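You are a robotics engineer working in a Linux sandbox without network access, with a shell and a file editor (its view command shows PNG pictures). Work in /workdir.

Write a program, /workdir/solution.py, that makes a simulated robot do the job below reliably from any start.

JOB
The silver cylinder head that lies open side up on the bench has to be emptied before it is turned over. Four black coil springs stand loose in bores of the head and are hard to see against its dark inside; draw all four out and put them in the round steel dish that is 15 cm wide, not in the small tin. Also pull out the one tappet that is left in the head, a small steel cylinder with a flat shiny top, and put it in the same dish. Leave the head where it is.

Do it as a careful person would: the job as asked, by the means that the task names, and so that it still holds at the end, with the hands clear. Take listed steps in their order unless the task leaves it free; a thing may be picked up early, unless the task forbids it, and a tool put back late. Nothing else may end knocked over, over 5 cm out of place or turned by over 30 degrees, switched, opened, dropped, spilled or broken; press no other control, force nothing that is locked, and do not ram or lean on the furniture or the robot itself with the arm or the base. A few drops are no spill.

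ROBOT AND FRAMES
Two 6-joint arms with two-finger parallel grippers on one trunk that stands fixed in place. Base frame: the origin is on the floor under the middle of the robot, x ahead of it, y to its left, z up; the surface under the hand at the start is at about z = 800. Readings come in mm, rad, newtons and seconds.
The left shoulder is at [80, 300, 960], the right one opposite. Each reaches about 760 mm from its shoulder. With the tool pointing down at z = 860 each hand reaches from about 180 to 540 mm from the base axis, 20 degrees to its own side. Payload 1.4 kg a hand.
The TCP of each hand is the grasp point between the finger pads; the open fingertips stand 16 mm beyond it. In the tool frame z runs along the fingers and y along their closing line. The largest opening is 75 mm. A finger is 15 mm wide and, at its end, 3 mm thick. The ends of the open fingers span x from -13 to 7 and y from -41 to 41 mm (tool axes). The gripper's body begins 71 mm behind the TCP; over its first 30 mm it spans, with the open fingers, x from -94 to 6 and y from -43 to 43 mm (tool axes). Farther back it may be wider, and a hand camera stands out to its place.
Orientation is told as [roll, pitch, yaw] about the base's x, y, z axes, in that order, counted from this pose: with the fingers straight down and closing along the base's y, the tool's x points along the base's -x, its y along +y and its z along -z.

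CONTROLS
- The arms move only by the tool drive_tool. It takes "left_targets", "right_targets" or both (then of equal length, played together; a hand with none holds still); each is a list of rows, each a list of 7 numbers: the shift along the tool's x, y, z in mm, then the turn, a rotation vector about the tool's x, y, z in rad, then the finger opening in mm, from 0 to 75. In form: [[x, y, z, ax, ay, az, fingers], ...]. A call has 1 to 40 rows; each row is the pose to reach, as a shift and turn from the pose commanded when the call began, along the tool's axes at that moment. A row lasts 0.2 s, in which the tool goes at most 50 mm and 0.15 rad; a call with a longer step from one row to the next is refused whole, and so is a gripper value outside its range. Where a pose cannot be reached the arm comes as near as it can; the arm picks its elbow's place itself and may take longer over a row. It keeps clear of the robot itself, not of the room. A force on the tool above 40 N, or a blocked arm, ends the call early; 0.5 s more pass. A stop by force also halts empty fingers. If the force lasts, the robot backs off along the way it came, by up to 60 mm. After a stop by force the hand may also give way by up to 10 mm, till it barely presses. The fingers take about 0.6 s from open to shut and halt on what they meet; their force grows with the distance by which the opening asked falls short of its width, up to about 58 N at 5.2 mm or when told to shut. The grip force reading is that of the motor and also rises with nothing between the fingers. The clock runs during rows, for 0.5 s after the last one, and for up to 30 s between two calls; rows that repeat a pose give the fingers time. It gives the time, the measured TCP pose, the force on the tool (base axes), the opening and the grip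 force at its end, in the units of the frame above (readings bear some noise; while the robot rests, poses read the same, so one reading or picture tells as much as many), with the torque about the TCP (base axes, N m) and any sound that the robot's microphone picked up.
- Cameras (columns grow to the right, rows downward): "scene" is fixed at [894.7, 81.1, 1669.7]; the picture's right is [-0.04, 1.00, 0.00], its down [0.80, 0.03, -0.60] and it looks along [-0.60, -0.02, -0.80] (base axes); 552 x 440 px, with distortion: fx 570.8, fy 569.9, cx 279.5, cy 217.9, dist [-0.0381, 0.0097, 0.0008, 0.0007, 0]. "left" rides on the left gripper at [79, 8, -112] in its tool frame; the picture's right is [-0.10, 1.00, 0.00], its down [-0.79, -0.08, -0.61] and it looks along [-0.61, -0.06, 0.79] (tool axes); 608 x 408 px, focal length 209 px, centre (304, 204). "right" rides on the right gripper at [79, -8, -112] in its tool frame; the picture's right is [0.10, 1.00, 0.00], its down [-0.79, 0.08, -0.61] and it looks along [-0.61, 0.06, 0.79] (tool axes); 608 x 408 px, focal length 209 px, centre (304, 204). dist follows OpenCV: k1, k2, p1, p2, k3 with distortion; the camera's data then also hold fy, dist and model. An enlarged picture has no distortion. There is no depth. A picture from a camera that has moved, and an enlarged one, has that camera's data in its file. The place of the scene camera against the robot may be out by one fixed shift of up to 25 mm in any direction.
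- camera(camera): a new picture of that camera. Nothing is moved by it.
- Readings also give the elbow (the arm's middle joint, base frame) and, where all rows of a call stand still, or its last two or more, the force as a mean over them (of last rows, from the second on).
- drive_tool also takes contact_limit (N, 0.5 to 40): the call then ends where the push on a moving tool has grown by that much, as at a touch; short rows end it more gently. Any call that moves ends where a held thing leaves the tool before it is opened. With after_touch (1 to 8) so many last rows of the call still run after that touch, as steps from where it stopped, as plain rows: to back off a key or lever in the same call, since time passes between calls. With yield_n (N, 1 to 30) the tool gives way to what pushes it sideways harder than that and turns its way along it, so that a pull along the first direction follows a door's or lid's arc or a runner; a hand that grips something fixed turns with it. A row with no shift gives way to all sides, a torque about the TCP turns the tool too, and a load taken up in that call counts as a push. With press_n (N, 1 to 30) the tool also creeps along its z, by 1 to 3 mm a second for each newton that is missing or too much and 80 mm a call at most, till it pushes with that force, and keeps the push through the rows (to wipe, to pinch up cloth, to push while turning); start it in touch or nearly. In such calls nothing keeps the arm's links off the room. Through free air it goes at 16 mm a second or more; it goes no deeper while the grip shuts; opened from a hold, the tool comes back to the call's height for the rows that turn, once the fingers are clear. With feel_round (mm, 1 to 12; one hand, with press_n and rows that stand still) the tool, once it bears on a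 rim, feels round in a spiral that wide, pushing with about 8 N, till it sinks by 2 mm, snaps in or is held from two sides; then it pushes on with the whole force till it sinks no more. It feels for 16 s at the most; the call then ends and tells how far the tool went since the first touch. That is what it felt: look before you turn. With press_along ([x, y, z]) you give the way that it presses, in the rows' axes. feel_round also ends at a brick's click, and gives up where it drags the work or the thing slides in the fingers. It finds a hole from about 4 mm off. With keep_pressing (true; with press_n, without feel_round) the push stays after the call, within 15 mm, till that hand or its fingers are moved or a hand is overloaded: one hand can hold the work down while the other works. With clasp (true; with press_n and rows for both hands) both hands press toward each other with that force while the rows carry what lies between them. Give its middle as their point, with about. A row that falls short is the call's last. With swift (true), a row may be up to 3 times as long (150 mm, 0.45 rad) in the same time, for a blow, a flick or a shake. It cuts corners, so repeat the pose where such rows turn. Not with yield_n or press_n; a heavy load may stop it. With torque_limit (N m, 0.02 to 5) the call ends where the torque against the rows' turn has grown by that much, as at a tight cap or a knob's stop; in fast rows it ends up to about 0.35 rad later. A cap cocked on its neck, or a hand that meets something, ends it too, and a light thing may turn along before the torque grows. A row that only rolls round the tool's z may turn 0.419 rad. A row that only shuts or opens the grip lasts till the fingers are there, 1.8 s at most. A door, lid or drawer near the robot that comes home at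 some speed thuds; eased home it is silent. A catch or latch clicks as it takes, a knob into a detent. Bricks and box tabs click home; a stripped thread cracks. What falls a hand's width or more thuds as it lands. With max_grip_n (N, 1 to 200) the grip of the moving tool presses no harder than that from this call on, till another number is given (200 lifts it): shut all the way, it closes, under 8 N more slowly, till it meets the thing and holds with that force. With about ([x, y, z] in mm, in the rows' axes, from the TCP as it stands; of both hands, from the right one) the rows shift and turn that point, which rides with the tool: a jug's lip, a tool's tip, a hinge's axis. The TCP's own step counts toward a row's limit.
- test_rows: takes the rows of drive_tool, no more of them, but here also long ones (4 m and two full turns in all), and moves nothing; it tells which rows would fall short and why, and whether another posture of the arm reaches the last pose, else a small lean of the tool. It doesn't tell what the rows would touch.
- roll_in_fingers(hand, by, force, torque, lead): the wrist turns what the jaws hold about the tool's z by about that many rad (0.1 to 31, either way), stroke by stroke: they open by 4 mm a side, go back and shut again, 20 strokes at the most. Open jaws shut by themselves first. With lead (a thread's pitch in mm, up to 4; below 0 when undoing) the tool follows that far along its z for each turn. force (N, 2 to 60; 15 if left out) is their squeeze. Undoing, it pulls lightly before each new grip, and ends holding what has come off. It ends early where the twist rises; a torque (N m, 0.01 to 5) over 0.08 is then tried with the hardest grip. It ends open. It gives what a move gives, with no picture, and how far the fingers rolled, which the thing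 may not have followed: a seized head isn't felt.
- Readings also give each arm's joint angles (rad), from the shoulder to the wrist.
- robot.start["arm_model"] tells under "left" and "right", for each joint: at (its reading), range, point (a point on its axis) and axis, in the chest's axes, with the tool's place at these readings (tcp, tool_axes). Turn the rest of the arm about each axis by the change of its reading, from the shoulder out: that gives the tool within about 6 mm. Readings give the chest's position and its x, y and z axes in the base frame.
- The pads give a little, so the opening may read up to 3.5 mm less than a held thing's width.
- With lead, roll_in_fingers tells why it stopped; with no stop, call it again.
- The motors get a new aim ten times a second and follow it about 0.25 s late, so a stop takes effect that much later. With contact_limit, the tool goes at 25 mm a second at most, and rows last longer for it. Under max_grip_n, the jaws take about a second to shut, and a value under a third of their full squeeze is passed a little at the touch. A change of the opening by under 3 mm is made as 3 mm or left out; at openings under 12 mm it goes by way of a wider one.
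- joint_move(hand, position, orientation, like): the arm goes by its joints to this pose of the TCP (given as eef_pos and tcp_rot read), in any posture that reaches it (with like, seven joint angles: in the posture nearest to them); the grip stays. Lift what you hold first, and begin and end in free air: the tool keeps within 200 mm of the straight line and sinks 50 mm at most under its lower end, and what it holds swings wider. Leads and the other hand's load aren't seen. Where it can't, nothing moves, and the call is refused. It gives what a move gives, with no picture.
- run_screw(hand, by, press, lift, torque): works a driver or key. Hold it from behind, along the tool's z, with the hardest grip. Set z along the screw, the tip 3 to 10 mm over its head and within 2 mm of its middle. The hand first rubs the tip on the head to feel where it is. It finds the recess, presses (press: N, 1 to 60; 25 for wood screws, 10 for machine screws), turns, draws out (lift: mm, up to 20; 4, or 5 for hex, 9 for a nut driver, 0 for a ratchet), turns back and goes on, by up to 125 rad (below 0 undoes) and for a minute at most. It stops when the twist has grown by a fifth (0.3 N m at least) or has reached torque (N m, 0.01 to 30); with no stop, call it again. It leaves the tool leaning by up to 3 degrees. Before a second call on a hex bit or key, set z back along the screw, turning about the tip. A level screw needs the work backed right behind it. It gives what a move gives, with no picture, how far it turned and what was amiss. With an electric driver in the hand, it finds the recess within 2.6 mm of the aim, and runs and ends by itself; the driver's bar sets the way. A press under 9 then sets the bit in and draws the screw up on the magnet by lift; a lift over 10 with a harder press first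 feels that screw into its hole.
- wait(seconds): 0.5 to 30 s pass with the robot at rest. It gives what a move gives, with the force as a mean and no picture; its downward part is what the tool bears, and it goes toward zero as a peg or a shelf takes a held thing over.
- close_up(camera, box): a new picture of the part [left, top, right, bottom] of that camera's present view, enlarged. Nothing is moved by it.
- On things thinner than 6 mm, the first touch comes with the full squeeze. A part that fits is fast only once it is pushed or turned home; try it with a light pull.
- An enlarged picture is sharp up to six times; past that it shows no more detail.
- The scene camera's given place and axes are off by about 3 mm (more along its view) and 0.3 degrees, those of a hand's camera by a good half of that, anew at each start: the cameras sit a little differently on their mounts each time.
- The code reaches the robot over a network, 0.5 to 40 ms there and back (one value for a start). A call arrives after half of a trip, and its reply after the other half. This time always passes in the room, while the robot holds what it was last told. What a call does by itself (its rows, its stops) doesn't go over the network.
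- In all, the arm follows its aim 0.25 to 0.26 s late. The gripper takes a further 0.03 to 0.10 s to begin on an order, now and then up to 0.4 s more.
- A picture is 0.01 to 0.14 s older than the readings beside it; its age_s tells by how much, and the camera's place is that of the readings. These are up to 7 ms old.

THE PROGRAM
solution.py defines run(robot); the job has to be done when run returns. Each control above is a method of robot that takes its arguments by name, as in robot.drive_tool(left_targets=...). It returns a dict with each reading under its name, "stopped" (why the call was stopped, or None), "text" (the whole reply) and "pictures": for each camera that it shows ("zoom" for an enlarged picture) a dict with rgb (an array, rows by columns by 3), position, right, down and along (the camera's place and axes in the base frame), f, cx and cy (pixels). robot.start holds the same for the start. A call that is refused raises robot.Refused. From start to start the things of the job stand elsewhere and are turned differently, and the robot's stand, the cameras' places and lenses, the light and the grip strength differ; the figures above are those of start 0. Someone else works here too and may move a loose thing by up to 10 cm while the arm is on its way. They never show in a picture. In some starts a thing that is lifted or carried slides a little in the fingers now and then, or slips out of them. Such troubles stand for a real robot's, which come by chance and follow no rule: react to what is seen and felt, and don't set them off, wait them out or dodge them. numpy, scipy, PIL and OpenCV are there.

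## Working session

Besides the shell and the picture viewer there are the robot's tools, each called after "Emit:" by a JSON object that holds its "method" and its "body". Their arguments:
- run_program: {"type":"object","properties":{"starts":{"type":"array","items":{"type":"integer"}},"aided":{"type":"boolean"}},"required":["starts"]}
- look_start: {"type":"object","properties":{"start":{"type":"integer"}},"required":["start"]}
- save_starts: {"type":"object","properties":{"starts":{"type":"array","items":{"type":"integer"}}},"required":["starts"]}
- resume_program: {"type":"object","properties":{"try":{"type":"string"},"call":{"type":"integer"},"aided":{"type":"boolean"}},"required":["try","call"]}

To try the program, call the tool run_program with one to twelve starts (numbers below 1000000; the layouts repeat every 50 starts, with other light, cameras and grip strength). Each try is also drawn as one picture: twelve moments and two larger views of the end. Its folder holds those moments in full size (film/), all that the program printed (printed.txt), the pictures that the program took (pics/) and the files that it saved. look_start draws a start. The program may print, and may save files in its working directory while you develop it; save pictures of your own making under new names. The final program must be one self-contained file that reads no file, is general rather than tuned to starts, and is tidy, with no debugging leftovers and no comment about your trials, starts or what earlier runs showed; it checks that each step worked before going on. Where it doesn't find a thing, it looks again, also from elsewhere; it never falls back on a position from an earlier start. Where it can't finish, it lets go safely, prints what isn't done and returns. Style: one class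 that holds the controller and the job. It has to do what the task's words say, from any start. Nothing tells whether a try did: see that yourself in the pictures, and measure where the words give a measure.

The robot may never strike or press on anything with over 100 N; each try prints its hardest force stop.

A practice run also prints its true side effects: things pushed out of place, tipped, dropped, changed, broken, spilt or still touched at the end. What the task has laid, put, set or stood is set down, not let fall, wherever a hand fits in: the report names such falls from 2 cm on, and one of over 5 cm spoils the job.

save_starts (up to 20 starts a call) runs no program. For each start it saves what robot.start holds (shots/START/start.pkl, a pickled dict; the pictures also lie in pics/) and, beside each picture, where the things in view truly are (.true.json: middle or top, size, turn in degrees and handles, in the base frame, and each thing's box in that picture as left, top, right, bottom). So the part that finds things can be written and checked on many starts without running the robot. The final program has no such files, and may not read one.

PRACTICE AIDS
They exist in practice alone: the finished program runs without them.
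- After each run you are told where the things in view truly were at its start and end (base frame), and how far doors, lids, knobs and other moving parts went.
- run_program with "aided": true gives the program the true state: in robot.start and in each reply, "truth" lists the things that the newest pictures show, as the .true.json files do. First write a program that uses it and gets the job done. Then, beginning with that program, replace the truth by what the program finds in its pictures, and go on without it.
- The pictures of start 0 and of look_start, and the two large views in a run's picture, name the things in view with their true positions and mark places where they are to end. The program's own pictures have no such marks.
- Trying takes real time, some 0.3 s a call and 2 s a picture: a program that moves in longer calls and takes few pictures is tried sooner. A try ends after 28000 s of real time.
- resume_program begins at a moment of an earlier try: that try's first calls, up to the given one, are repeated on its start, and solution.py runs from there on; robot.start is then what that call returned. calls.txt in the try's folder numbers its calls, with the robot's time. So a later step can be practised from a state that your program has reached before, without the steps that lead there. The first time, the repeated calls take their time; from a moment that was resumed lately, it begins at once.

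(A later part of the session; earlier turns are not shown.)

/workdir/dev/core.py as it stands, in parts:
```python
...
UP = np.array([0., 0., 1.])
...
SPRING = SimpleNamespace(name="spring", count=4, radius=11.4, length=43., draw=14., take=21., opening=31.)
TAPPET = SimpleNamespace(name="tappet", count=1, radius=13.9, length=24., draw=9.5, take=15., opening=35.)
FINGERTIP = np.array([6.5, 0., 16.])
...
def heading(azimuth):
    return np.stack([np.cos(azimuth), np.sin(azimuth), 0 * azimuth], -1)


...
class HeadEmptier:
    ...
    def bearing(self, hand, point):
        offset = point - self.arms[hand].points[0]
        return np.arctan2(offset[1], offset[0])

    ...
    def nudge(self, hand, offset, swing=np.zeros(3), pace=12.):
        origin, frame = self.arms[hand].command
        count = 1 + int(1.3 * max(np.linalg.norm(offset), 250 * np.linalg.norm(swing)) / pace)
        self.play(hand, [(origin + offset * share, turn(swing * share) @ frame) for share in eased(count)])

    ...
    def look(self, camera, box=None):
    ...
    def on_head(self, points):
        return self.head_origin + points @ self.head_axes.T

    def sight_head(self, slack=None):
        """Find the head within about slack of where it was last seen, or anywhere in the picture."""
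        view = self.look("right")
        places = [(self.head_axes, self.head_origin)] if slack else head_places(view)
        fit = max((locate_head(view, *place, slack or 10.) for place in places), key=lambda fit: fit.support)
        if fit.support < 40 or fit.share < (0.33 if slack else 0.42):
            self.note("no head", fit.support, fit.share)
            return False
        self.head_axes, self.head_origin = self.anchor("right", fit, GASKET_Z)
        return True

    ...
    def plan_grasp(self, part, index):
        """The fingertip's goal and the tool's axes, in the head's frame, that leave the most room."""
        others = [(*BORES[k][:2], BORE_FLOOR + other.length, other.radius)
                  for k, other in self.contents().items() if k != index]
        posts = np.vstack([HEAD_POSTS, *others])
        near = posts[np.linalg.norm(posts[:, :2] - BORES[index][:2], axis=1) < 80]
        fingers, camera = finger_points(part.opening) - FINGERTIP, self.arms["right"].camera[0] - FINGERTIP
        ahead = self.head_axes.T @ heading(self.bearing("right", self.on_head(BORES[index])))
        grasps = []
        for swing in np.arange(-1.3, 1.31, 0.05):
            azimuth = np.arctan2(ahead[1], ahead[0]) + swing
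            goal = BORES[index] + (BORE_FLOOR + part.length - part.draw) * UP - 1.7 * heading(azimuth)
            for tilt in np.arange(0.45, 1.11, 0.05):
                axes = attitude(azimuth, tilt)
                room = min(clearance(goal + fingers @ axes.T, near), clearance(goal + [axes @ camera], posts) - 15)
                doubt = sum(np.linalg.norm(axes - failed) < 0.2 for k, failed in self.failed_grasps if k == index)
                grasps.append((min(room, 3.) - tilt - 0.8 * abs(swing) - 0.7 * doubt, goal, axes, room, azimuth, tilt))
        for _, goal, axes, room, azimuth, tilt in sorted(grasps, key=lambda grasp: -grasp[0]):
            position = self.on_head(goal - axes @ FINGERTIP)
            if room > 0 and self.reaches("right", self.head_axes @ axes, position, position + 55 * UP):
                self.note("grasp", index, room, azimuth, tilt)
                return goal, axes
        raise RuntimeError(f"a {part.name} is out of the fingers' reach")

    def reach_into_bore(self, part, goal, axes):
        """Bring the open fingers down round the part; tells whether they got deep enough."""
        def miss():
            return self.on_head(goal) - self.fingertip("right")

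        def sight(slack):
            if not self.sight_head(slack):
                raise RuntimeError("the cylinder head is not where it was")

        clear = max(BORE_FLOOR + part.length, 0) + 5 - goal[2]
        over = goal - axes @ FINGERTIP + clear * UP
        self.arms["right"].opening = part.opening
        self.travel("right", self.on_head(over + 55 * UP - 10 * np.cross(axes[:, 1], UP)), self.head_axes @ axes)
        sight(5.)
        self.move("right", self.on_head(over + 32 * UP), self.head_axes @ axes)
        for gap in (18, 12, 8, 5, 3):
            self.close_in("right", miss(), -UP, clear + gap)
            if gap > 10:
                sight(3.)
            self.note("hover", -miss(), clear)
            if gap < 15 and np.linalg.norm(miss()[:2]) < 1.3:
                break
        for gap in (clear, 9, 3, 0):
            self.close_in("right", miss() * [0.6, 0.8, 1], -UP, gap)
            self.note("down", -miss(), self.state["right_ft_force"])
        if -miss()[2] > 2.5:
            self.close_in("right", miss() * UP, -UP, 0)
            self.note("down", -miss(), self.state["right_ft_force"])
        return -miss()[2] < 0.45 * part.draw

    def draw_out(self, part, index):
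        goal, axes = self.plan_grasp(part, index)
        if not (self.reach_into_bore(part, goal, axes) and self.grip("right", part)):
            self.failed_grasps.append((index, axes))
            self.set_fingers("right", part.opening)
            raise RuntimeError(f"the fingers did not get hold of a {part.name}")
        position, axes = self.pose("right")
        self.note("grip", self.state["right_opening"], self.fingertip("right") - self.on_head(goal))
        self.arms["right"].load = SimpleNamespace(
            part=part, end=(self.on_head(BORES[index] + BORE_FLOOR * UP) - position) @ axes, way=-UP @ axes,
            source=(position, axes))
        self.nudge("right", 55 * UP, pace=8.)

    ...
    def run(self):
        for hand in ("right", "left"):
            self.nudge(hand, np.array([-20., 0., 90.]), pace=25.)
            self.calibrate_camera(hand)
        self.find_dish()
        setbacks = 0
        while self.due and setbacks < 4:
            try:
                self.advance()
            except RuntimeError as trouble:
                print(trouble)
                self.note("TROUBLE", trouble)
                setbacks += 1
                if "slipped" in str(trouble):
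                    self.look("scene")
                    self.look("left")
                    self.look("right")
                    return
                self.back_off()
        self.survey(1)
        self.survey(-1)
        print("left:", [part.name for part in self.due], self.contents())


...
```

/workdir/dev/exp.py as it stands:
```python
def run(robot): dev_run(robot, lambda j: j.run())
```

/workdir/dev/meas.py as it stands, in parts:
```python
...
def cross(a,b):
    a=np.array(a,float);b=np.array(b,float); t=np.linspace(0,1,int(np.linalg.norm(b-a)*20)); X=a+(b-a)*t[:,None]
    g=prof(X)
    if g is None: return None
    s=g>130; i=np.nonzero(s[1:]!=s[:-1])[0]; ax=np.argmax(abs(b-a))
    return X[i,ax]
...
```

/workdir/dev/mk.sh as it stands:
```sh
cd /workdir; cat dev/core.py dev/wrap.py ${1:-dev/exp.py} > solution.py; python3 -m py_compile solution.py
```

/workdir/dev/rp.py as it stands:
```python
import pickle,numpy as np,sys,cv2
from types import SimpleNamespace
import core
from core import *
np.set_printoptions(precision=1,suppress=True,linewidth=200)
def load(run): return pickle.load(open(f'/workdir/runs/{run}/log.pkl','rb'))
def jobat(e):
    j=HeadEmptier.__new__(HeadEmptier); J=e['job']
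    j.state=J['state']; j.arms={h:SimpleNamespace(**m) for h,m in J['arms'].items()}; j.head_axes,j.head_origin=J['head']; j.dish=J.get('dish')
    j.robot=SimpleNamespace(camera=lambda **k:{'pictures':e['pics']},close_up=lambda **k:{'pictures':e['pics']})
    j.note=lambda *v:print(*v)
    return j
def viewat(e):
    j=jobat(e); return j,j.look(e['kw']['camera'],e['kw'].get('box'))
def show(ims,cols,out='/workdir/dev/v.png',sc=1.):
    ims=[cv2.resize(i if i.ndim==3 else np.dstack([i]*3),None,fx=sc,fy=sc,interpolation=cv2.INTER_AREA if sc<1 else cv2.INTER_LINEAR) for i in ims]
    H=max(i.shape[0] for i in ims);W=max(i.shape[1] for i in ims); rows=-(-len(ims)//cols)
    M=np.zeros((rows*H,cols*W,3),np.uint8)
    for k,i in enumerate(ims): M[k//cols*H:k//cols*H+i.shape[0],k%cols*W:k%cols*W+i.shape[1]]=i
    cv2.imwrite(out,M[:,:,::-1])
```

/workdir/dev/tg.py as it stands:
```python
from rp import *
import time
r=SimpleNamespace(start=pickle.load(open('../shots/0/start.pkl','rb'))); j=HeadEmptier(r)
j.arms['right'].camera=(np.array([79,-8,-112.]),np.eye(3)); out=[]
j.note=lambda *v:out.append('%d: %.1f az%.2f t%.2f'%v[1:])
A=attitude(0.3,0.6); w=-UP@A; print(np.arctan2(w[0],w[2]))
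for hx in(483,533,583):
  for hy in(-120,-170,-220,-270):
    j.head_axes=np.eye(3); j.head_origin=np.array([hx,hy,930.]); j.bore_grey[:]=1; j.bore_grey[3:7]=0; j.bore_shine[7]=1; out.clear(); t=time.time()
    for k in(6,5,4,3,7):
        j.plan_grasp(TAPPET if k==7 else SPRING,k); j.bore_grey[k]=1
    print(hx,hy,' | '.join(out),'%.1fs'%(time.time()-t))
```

```bash
cd /workdir/dev; python3 - <<'E'
s=open('core.py').read()
s=s.replace('draw=9.5, take=15., opening=35.','draw=9., take=15., opening=34.').replace('1.7 * heading(azimuth)','2 * heading(azimuth)')
s=s.replace('min(room, 3.) - tilt - 0.8 * abs(swing)','min(room, 2.4) - tilt - abs(swing)').replace('np.arange(-1.3, 1.31, 0.05)','np.arange(-1.12, 1.13, 0.08)')
s=s.replace('position, position + 55 * UP):','position, position + 45 * UP):').replace('self.nudge("right", 55 * UP, pace=8.)','''self.nudge("right", 42 * UP, pace=8.)
        self.nudge("right", 25 * (UP - heading(self.bearing("right", position))))''')
s=s.replace('''        over = goal - axes @ FINGERTIP + clear * UP
''','''        over = goal - axes @ FINGERTIP + clear * UP
        outward = heading(self.bearing("right", self.on_head(goal)))
''').replace('self.on_head(over + 55 * UP - 10 * np.cross(axes[:, 1], UP))','self.on_head(over + 50 * UP) - 15 * outward').replace('self.on_head(over + 32 * UP),','self.on_head(over + 30 * UP) - 3 * outward,')
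open('core.py','w').write(s)
E
python3 tg.py; bash mk.sh
```

```text
0.6
483 -120 6: 2.4 az0.85 t0.45 | 5: 2.4 az0.84 t0.55 | 4: 2.4 az0.37 t0.50 | 3: 2.4 az0.43 t0.45 | 7: 2.5 az1.06 t0.65 1.5s
483 -170 6: 2.4 az0.36 t0.45 | 5: 2.4 az0.83 t0.55 | 4: 2.4 az0.35 t0.45 | 3: 2.4 az0.40 t0.55 | 7: 2.5 az1.06 t0.65 1.4s
483 -220 6: 2.5 az0.35 t0.45 | 5: 2.4 az0.80 t0.55 | 4: 2.4 az0.33 t0.45 | 3: 2.4 az0.45 t0.45 | 7: 2.4 az1.06 t0.65 1.4s
483 -270 6: 2.4 az0.33 t0.45 | 5: 2.4 az-0.27 t0.45 | 4: 2.4 az0.29 t0.45 | 3: 2.4 az-0.23 t0.55 | 7: 2.9 az1.04 t0.70 1.1s
533 -120 6: 2.4 az0.40 t0.60 | 5: 2.4 az0.79 t0.55 | 4: 2.5 az0.33 t0.45 | 3: 2.4 az0.47 t0.45 | 7: 2.7 az1.01 t0.70 1.3s
533 -170 6: 2.4 az0.32 t0.50 | 5: 2.4 az0.86 t0.55 | 4: 2.4 az0.32 t0.45 | 3: 2.4 az0.46 t0.45 | 7: 2.8 az1.01 t0.70 1.2s
533 -220 6: 2.4 az0.31 t0.45 | 5: 2.4 az-0.27 t0.45 | 4: 2.4 az0.30 t0.45 | 3: 2.5 az0.43 t0.45 | 7: 2.8 az1.01 t0.70 1.2s
533 -270 6: 2.4 az0.30 t0.45 | 5: 2.4 az-0.21 t0.55 | 4: 2.4 az0.28 t0.45 | 3: 2.4 az-0.23 t0.55 | 7: 2.6 az1.00 t0.70 1.3s
583 -120 6: 2.4 az0.43 t0.80 | 5: 2.5 az-0.13 t0.75 | 4: 2.5 az0.38 t0.60 | 3: 2.4 az0.45 t0.55 | 7: 0.9 az0.56 t0.80 3.2s
583 -170 6: 2.5 az0.36 t0.65 | 5: 2.3 az-0.05 t0.65 | 4: 2.5 az0.29 t0.55 | 3: 2.4 az0.44 t0.55 | 7: 2.2 az1.13 t0.80 1.6s
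583 -220 6: 2.5 az0.36 t0.60 | 5: 2.3 az-0.06 t0.65 | 4: 2.4 az0.20 t0.55 | 3: 2.5 az0.42 t0.50 | 7: 2.9 az1.05 t0.70 1.1s
583 -270 6: 2.4 az0.27 t0.55 | 5: 2.4 az-0.23 t0.55 | 4: 2.4 az0.19 t0.55 | 3: 2.4 az-0.23 t0.55 | 7: 2.4 az1.05 t0.65 1.0s
```

Emit:
{"method": "run_program", "body": {"starts": [52,56,71,78,73,66], "aided": true}}

```text
start 52: the program ran to its end; ended at 439 s after 267 calls; force stops 0; side effects: none; picture: runs/014_start52/film.png
truly, at the start (base frame, mm): valve spring middle [533.0, -246.0, 916.0], turned -90.0 degrees; spring dish top [531.0, 214.0, 814.0], turned -143.0 degrees; valve spring middle [533.0, -192.0, 916.0], turned -90.0 degrees; valve spring middle [533.0, -158.0, 916.0], turned -90.0 degrees; valve spring middle [533.0, -106.0, 916.0], turned -90.0 degrees; number one tappet middle [532.0, -71.0, 907.0], turned -90.0 degrees; spring dish middle [531.0, 214.0, 821.0], turned -143.0 degrees; twin-cam cylinder head middle [538.0, -220.0, 880.0], turned -90.0 degrees
truly, at the end (base frame, mm): valve spring middle [535.0, 252.0, 835.0], turned -164.0 degrees; spring dish top [531.0, 214.0, 814.0], turned -143.0 degrees; valve spring middle [523.0, 177.0, 835.0], turned -173.0 degrees; valve spring middle [563.0, 231.0, 835.0], turned 163.0 degrees; valve spring middle [561.0, 187.0, 835.0], turned -167.0 degrees; number one tappet middle [507.0, 219.0, 826.0], turned -132.0 degrees; spring dish middle [531.0, 214.0, 821.0], turned -143.0 degrees; twin-cam cylinder head middle [538.0, -220.0, 880.0], turned -90.0 degrees; stripped engine middle [908.0, -478.0, 1102.0], turned -115.0 degrees; flywheel middle [918.0, -427.0, 965.0], turned to -0.0 degrees (shut 0.0, open 360.0); oil tin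 middle [895.0, 255.0, 820.0], turned -90.0 degrees; cotton rag middle [801.0, 507.0, 817.0], its own corners [[872.0, 610.0, 801.0], [893.0, 467.0, 801.0], [813.0, 542.0, 847.0], [665.0, 612.0, 801.0]], 23% lying open
truly, parts that move: flywheel turns from 0 (shut) to 360 (open) degrees: -0 at the start, -0 to -0 on the way, -0 at the end
left: [] {}

start 56: the program ran to its end; ended at 134 s after 78 calls; force stops 0; side effects: valve spring was let fall 2 cm into its place; picture: runs/014_start56/film.png
truly, at the start (base frame, mm): valve spring middle [583.0, -146.0, 916.0], turned -90.0 degrees; spring dish top [702.0, 303.0, 814.0], turned -22.0 degrees; valve spring middle [583.0, -92.0, 916.0], turned -90.0 degrees; valve spring middle [583.0, -58.0, 916.0], turned -90.0 degrees; valve spring middle [583.0, -6.0, 916.0], turned -90.0 degrees; number one tappet middle [582.0, 29.0, 907.0], turned -90.0 degrees; twin-cam cylinder head middle [588.0, -120.0, 880.0], turned -90.0 degrees; spring dish middle [702.0, 303.0, 821.0], turned -22.0 degrees
truly, at the end (base frame, mm): valve spring middle [583.0, -146.0, 916.0], turned -90.0 degrees; spring dish top [702.0, 303.0, 814.0], turned -22.0 degrees; valve spring middle [583.0, -92.0, 916.0], turned -90.0 degrees; valve spring middle [582.0, -59.0, 916.0], turned -101.0 degrees; valve spring middle [737.0, 279.0, 835.0], turned -155.0 degrees; number one tappet middle [582.0, 29.0, 907.0], turned -90.0 degrees; twin-cam cylinder head middle [588.0, -120.0, 880.0], turned -90.0 degrees; spring dish middle [702.0, 303.0, 821.0], turned -22.0 degrees; oil tin middle [945.0, 355.0, 820.0], turned -90.0 degrees
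a spring slipped out of the right hand

start 71: the program ran to its end; ended at 441 s after 257 calls; force stops 0; side effects: none; picture: runs/014_start71/film.png
truly, at the start (base frame, mm): valve spring middle [583.0, -196.0, 916.0], turned -90.0 degrees; spring dish top [520.0, 177.0, 814.0], turned 173.0 degrees; valve spring middle [583.0, -142.0, 916.0], turned -90.0 degrees; valve spring middle [583.0, -108.0, 916.0], turned -90.0 degrees; valve spring middle [583.0, -56.0, 916.0], turned -90.0 degrees; number one tappet middle [582.0, -21.0, 907.0], turned -90.0 degrees; spring dish middle [520.0, 177.0, 821.0], turned 173.0 degrees; twin-cam cylinder head middle [588.0, -170.0, 880.0], turned -90.0 degrees
truly, at the end (base frame, mm): valve spring middle [528.0, 215.0, 835.0], turned -177.0 degrees; spring dish top [520.0, 177.0, 814.0], turned 173.0 degrees; valve spring middle [510.0, 140.0, 835.0], turned -178.0 degrees; valve spring middle [560.0, 192.0, 835.0], turned -149.0 degrees; valve spring middle [543.0, 150.0, 835.0], turned -171.0 degrees; number one tappet middle [496.0, 183.0, 826.0], turned -133.0 degrees; spring dish middle [520.0, 177.0, 821.0], turned 173.0 degrees; twin-cam cylinder head middle [588.0, -170.0, 880.0], turned -90.0 degrees; stripped engine middle [958.0, -428.0, 1102.0], turned -115.0 degrees; flywheel middle [968.0, -377.0, 965.0], turned to -0.0 degrees (shut 0.0, open 360.0)
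truly, parts that move: flywheel turns from 0 (shut) to 360 (open) degrees: -0 at the start, -0 to -0 on the way, -0 at the end
left: [] {}

start 78: the program ran to its end; ended at 407 s after 248 calls; force stops 0; side effects: none; picture: runs/014_start78/film.png
truly, at the start (base frame, mm): valve spring middle [533.0, -146.0, 916.0], turned -90.0 degrees; spring dish top [687.0, 289.0, 814.0], turned 75.0 degrees; valve spring middle [533.0, -92.0, 916.0], turned -90.0 degrees; valve spring middle [533.0, -58.0, 916.0], turned -90.0 degrees; valve spring middle [533.0, -6.0, 916.0], turned -90.0 degrees; number one tappet middle [532.0, 29.0, 907.0], turned -90.0 degrees; twin-cam cylinder head middle [538.0, -120.0, 880.0], turned -90.0 degrees; spring dish middle [687.0, 289.0, 821.0], turned 75.0 degrees
truly, at the end (base frame, mm): valve spring middle [686.0, 327.0, 835.0], turned -152.0 degrees; spring dish top [687.0, 289.0, 814.0], turned 75.0 degrees; valve spring middle [690.0, 249.0, 835.0], turned -172.0 degrees; valve spring middle [723.0, 310.0, 835.0], turned -133.0 degrees; valve spring middle [725.0, 266.0, 835.0], turned -159.0 degrees; number one tappet middle [659.0, 290.0, 826.0], turned -124.0 degrees; spring dish middle [687.0, 289.0, 821.0], turned 75.0 degrees; twin-cam cylinder head middle [538.0, -120.0, 880.0], turned -90.0 degrees; oil tin middle [895.0, 355.0, 820.0], turned -90.0 degrees; lid middle [965.0, 445.0, 1015.0], turned -80.0 degrees; stripped engine middle [908.0, -378.0, 1102.0], turned -115.0 degrees; motor oil bottle middle [965.0, 445.0, 911.0], turned -80.0 degrees; flywheel middle [918.0, -327.0, 965.0], turned to -0.0 degrees (shut 0.0, open 360.0); cotton rag middle [801.0, 607.0, 817.0],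 its own corners [[872.0, 710.0, 801.0], [893.0, 567.0, 801.0], [813.0, 642.0, 847.0], [665.0, 712.0, 801.0]], 23% lying open
truly, parts that move: flywheel turns from 0 (shut) to 360 (open) degrees: -0 at the start, -0 to -0 on the way, -0 at the end
left: [] {}

start 73: the program ran to its end; ended at 421 s after 259 calls; force stops 0; side effects: none; picture: runs/014_start73/film.png
truly, at the start (base frame, mm): valve spring middle [583.0, -246.0, 916.0], turned -90.0 degrees; spring dish top [741.0, 183.0, 814.0], turned -177.0 degrees; valve spring middle [583.0, -192.0, 916.0], turned -90.0 degrees; valve spring middle [583.0, -158.0, 916.0], turned -90.0 degrees; valve spring middle [583.0, -106.0, 916.0], turned -90.0 degrees; number one tappet middle [582.0, -71.0, 907.0], turned -90.0 degrees; twin-cam cylinder head middle [588.0, -220.0, 880.0], turned -90.0 degrees; spring dish middle [741.0, 183.0, 821.0], turned -177.0 degrees
truly, at the end (base frame, mm): valve spring middle [734.0, 224.0, 835.0], turned 161.0 degrees; spring dish top [741.0, 183.0, 814.0], turned -177.0 degrees; valve spring middle [721.0, 148.0, 835.0], turned 174.0 degrees; valve spring middle [772.0, 201.0, 835.0], turned 171.0 degrees; valve spring middle [770.0, 159.0, 835.0], turned -169.0 degrees; number one tappet middle [704.0, 191.0, 826.0], turned -135.0 degrees; spring dish middle [741.0, 183.0, 821.0], turned -177.0 degrees; twin-cam cylinder head middle [588.0, -220.0, 880.0], turned -90.0 degrees; oil tin middle [945.0, 255.0, 820.0], turned -90.0 degrees; lid middle [1015.0, 345.0, 1015.0], turned -80.0 degrees; cotton rag middle [851.0, 507.0, 817.0], its own corners [[922.0, 610.0, 801.0], [943.0, 467.0, 801.0], [863.0, 542.0, 847.0], [715.0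, 612.0, 801.0]], 23% lying open; stripped engine middle [958.0, -478.0, 1102.0], turned -115.0 degrees; motor oil bottle middle [1015.0, 345.0, 911.0], turned -80.0 degrees
truly, parts that move: degreaser bottle trigger turns from 0 (shut) to 20 (open) degrees: -0 at the start, -0 to -0 on the way, -0 at the end; flywheel turns from 0 (shut) to 360 (open) degrees: -0 at the start, -0 to -0 on the way, -0 at the end
left: [] {}

start 66: the program ran to its end; ended at 433 s after 263 calls; force stops 0; side effects: none; picture: runs/014_start66/film.png
truly, at the start (base frame, mm): valve spring middle [483.0, -146.0, 916.0], turned -90.0 degrees; spring dish top [427.0, 333.0, 814.0], turned 1.0 degrees; valve spring middle [483.0, -92.0, 916.0], turned -90.0 degrees; valve spring middle [483.0, -58.0, 916.0], turned -90.0 degrees; valve spring middle [483.0, -6.0, 916.0], turned -90.0 degrees; number one tappet middle [482.0, 29.0, 907.0], turned -90.0 degrees; spring dish middle [427.0, 333.0, 821.0], turned 1.0 degrees; twin-cam cylinder head middle [488.0, -120.0, 880.0], turned -90.0 degrees
truly, at the end (base frame, mm): valve spring middle [420.0, 369.0, 835.0], turned -148.0 degrees; spring dish top [427.0, 333.0, 814.0], turned 1.0 degrees; valve spring middle [434.0, 294.0, 835.0], turned -157.0 degrees; valve spring middle [457.0, 360.0, 835.0], turned -126.0 degrees; valve spring middle [467.0, 317.0, 835.0], turned -154.0 degrees; number one tappet middle [399.0, 328.0, 826.0], turned -119.0 degrees; spring dish middle [427.0, 333.0, 821.0], turned 1.0 degrees; twin-cam cylinder head middle [488.0, -120.0, 880.0], turned -90.0 degrees; flywheel middle [868.0, -327.0, 965.0], turned to -0.0 degrees (shut 0.0, open 360.0); stripped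 engine middle [858.0, -378.0, 1102.0], turned -115.0 degrees
truly, parts that move: flywheel turns from 0 (shut) to 360 (open) degrees: -0 at the start, -0 to -0 on the way, -0 at the end
left: [] {}
```

```bash
cd /workdir; tail -32 runs/014_start56/notes.txt | cut -c1-220; python3 - <<'E'
import pickle
L=pickle.load(open('runs/014_start56/log.pkl','rb'))
for e in L[-6:-3]:
    r=e['reply']; print(e['n'],e['call'],r['t'],r['right_eef_pos'],r['right_opening'],r['right_finger_force'],r['stopped'],'|',[l for l in r['text'].split('\n') if not l.startswith(('left_','right_','chest'))])
E
grep -h -E "TROUBLE|STOP|TEXT|no head|no dish" runs/014_*/notes.txt | cut -c1-200 | sort -k2 | head -30
```

```text
25 t=54.1 down [-0.9 -0.4  4.6] [0.6 0.3 1. ]
26 t=54.8 down [2.2 1.  4.8] [3.2 2.7 1.5]
27 t=55.9 grip 22.80 [2.2 1.1 4.8]
35 t=78.6 offer [-7.1  4.1  0.5] [-0.64 -0.01 -0.77] [-31.2 -14.2   3.2]
37 t=80.0 offer [-0.06 -1.32  0.93] [-0.65 -0.01 -0.76] [-10.1  -9.6   0.7]
39 t=81.0 offer [-0.14  0.8   0.36] [-0.65 -0.01 -0.76] [-5.1 -1.7 -0.1]
41 t=81.7 offer [ 0.22 -1.99  0.14] [-0.66 -0.   -0.75] [ 1.4 -3.   0. ]
42 t=83.1 take 23.20 22.80
47 t=96.5 anchor left 90.14 0.59 [698.  306.9 840.5] [-0.09 -0.1   0.  ]
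48 t=96.5 spot [729.3 286.3 834.5] 0.88
50 t=99.4 anchor left 74.05 0.73 [704.7 297.5 840.5] [ 0.56 -0.78  0.  ]
51 t=102.3 lower [ 1.3  0.8 32.2] [-0.7  1.5  1.1]
52 t=103.8 lower [ 1.1 -1.  11.2] [-1.2  1.2  2.3]
53 t=104.9 lower [ 0.17 -0.55 -1.07] [-4.7  0.4  1.7]
57 t=111.5 anchor left 88.16 0.57 [697.3 305.3 841.3] [-0.27  0.17  0.  ]
60 t=117.6 anchor right 290.60 0.59 [ 583.4 -122.6  927.6] [-1.37 -1.84  0.  ]
61 t=117.6 bores [100. 100. 100. 100.   6.   6.  25.  15. 100. 100. 100. 100.  30.  30.  29.  32.] [ 0.  0.  0.  0. 12. 14. 18. 69.  0.  0.  0.  0. 13. 12. 13. 13.]
61 t=117.6 grasp 5 2.51 -0.14 0.75
63 t=121.0 anchor right 261.85 0.49 [ 584.6 -125.6  927. ] [-1.62 -1.72  0.  ]
66 t=124.0 anchor right 198.69 0.43 [ 584.2 -125.2  926.6] [-1.58 -1.7   0.  ]
66 t=124.0 hover [ 1.  -0.6 34.8] 19.00
68 t=125.3 anchor right 176.59 0.40 [ 584.5 -124.7  926.9] [-1.55 -1.57  0.  ]
68 t=125.3 hover [ 0.7 -0.9 28.6] 19.00
69 t=126.9 down [ 0.8 -1.1 16.7] [0.4 1.7 1.2]
70 t=127.8 down [-0.5 -1.5  5. ] [5.5 3.3 0.4]
71 t=128.5 down [-1.   0.   4.9] [-3.6 -1.4 -0.4]
72 t=129.2 down [1.3 0.7 3.3] [8.1 3.5 1.2]
73 t=129.9 down [ 0.89  0.36 -0.89] [3.1 3.4 1.5]
74 t=131.0 grip 22.00 [ 1.16  0.09 -1.  ]
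75 STOP stopped in row 7 (right hand): the held thing left the tool; the commanded pose is now the measured one
75 TEXT stopped in row 7 (right hand): the held thing left the tool; the commanded pose is now the measured one
75 t=133.6 TROUBLE a spring slipped out of the right hand
73 drive_tool 129.9 [577.7, -61.9, 936.2] 30.8 0.0 None | ['t: 129.9', "right joints allow a turn about the tool's z of: [1.396, -2.618]"]
74 drive_tool 131.0 [578.0, -62.2, 936.1] 22.0 55.7 None | ['t: 131.0', "right joints allow a turn about the tool's z of: [1.396, -2.618]"]
75 drive_tool 133.6 [578.2, -61.8, 980.3] 0.0 42.9 stopped in row 7 (right hand): the held thing left the tool; the commanded pose is now the measured one | ['t: 133.6', "right joints allow a turn about the tool's z of: [1.396, -2.618]", 'stopped in row 7 (right hand): the held thing left the tool; the commanded pose is now the measured one']
75 STOP stopped in row 7 (right hand): the held thing left the tool; the commanded pose is now the measured one
212 TEXT heard: pop
215 TEXT heard: pop
218 TEXT heard: pop
223 TEXT heard: pop
229 TEXT heard: pop
75 TEXT stopped in row 7 (right hand): the held thing left the tool; the commanded pose is now the measured one
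75 t=133.6 TROUBLE a spring slipped out of the right hand
8 t=26.2 no dish 49.31 0.35
```

```bash
cd /workdir/dev; python3 - <<'E'
s=open('core.py').read()
s=s.replace('''                    self.look("right")
                    return
''','''                    self.look("right")
''').replace('setbacks < 4','setbacks < 7')
open('core.py','w').write(s)
E
bash mk.sh; cat > rep.py <<'E'
import sys,glob,re,numpy as np
for f in sorted(glob.glob(f'/workdir/runs/{sys.argv[1]}_*/notes.txt')):
    L=open(f).read().split('\n'); print(f.split('/')[-2],end=': ')
    num=lambda l:[float(x) for x in re.findall(r'-?\d+\.?\d*',l.split(' ',3)[3])]
    G=np.array([num(l) for l in L if ' grip ' in l and 'TEXT' not in l]); 
    O=[num(L[i-1])[-3:] for i,l in enumerate(L) if ' take ' in l and 'TEXT' not in l and 'TROUBLE' not in l]
    print('grips',len(G),'maxerr',np.abs(G[:,1:]).max(0) if len(G) else '','offers',sum(' offer ' in l for l in L),'None',sum(' offer None' in l for l in L),'maxmiss',np.abs(O).max(0) if O else '')
    for l in L:
        if re.search('TROUBLE|TEXT|no head|no dish|Error|LOOSE',l) and 'heard: pop' not in l: print('    ',l[:150])
E
python3 rep.py 014
```

```text
014_start52: grips 5 maxerr [0.6  1.02 4.9 ] offers 28 None 0 maxmiss [2.  3.  2.5]
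014_start56: grips 2 maxerr [2.2 1.1 4.8] offers 4 None 0 maxmiss [1.4 3.  0. ]
     75 TEXT stopped in row 7 (right hand): the held thing left the tool; the commanded pose is now the measured one
     75 t=133.6 TROUBLE a spring slipped out of the right hand
014_start66: grips 5 maxerr [0.42 0.39 1.58] offers 28 None 0 maxmiss [2.4 2.7 2. ]
014_start71: grips 5 maxerr [0.74 0.88 2.2 ] offers 22 None 0 maxmiss [0.8 2.  3.2]
014_start73: grips 5 maxerr [0.53 0.93 0.82] offers 20 None 0 maxmiss [0.7  3.3  1.15]
     8 t=26.2 no dish 49.31 0.35
014_start78: grips 5 maxerr [0.86 0.37 1.71] offers 20 None 0 maxmiss [1.86 3.1  0.9 ]
```

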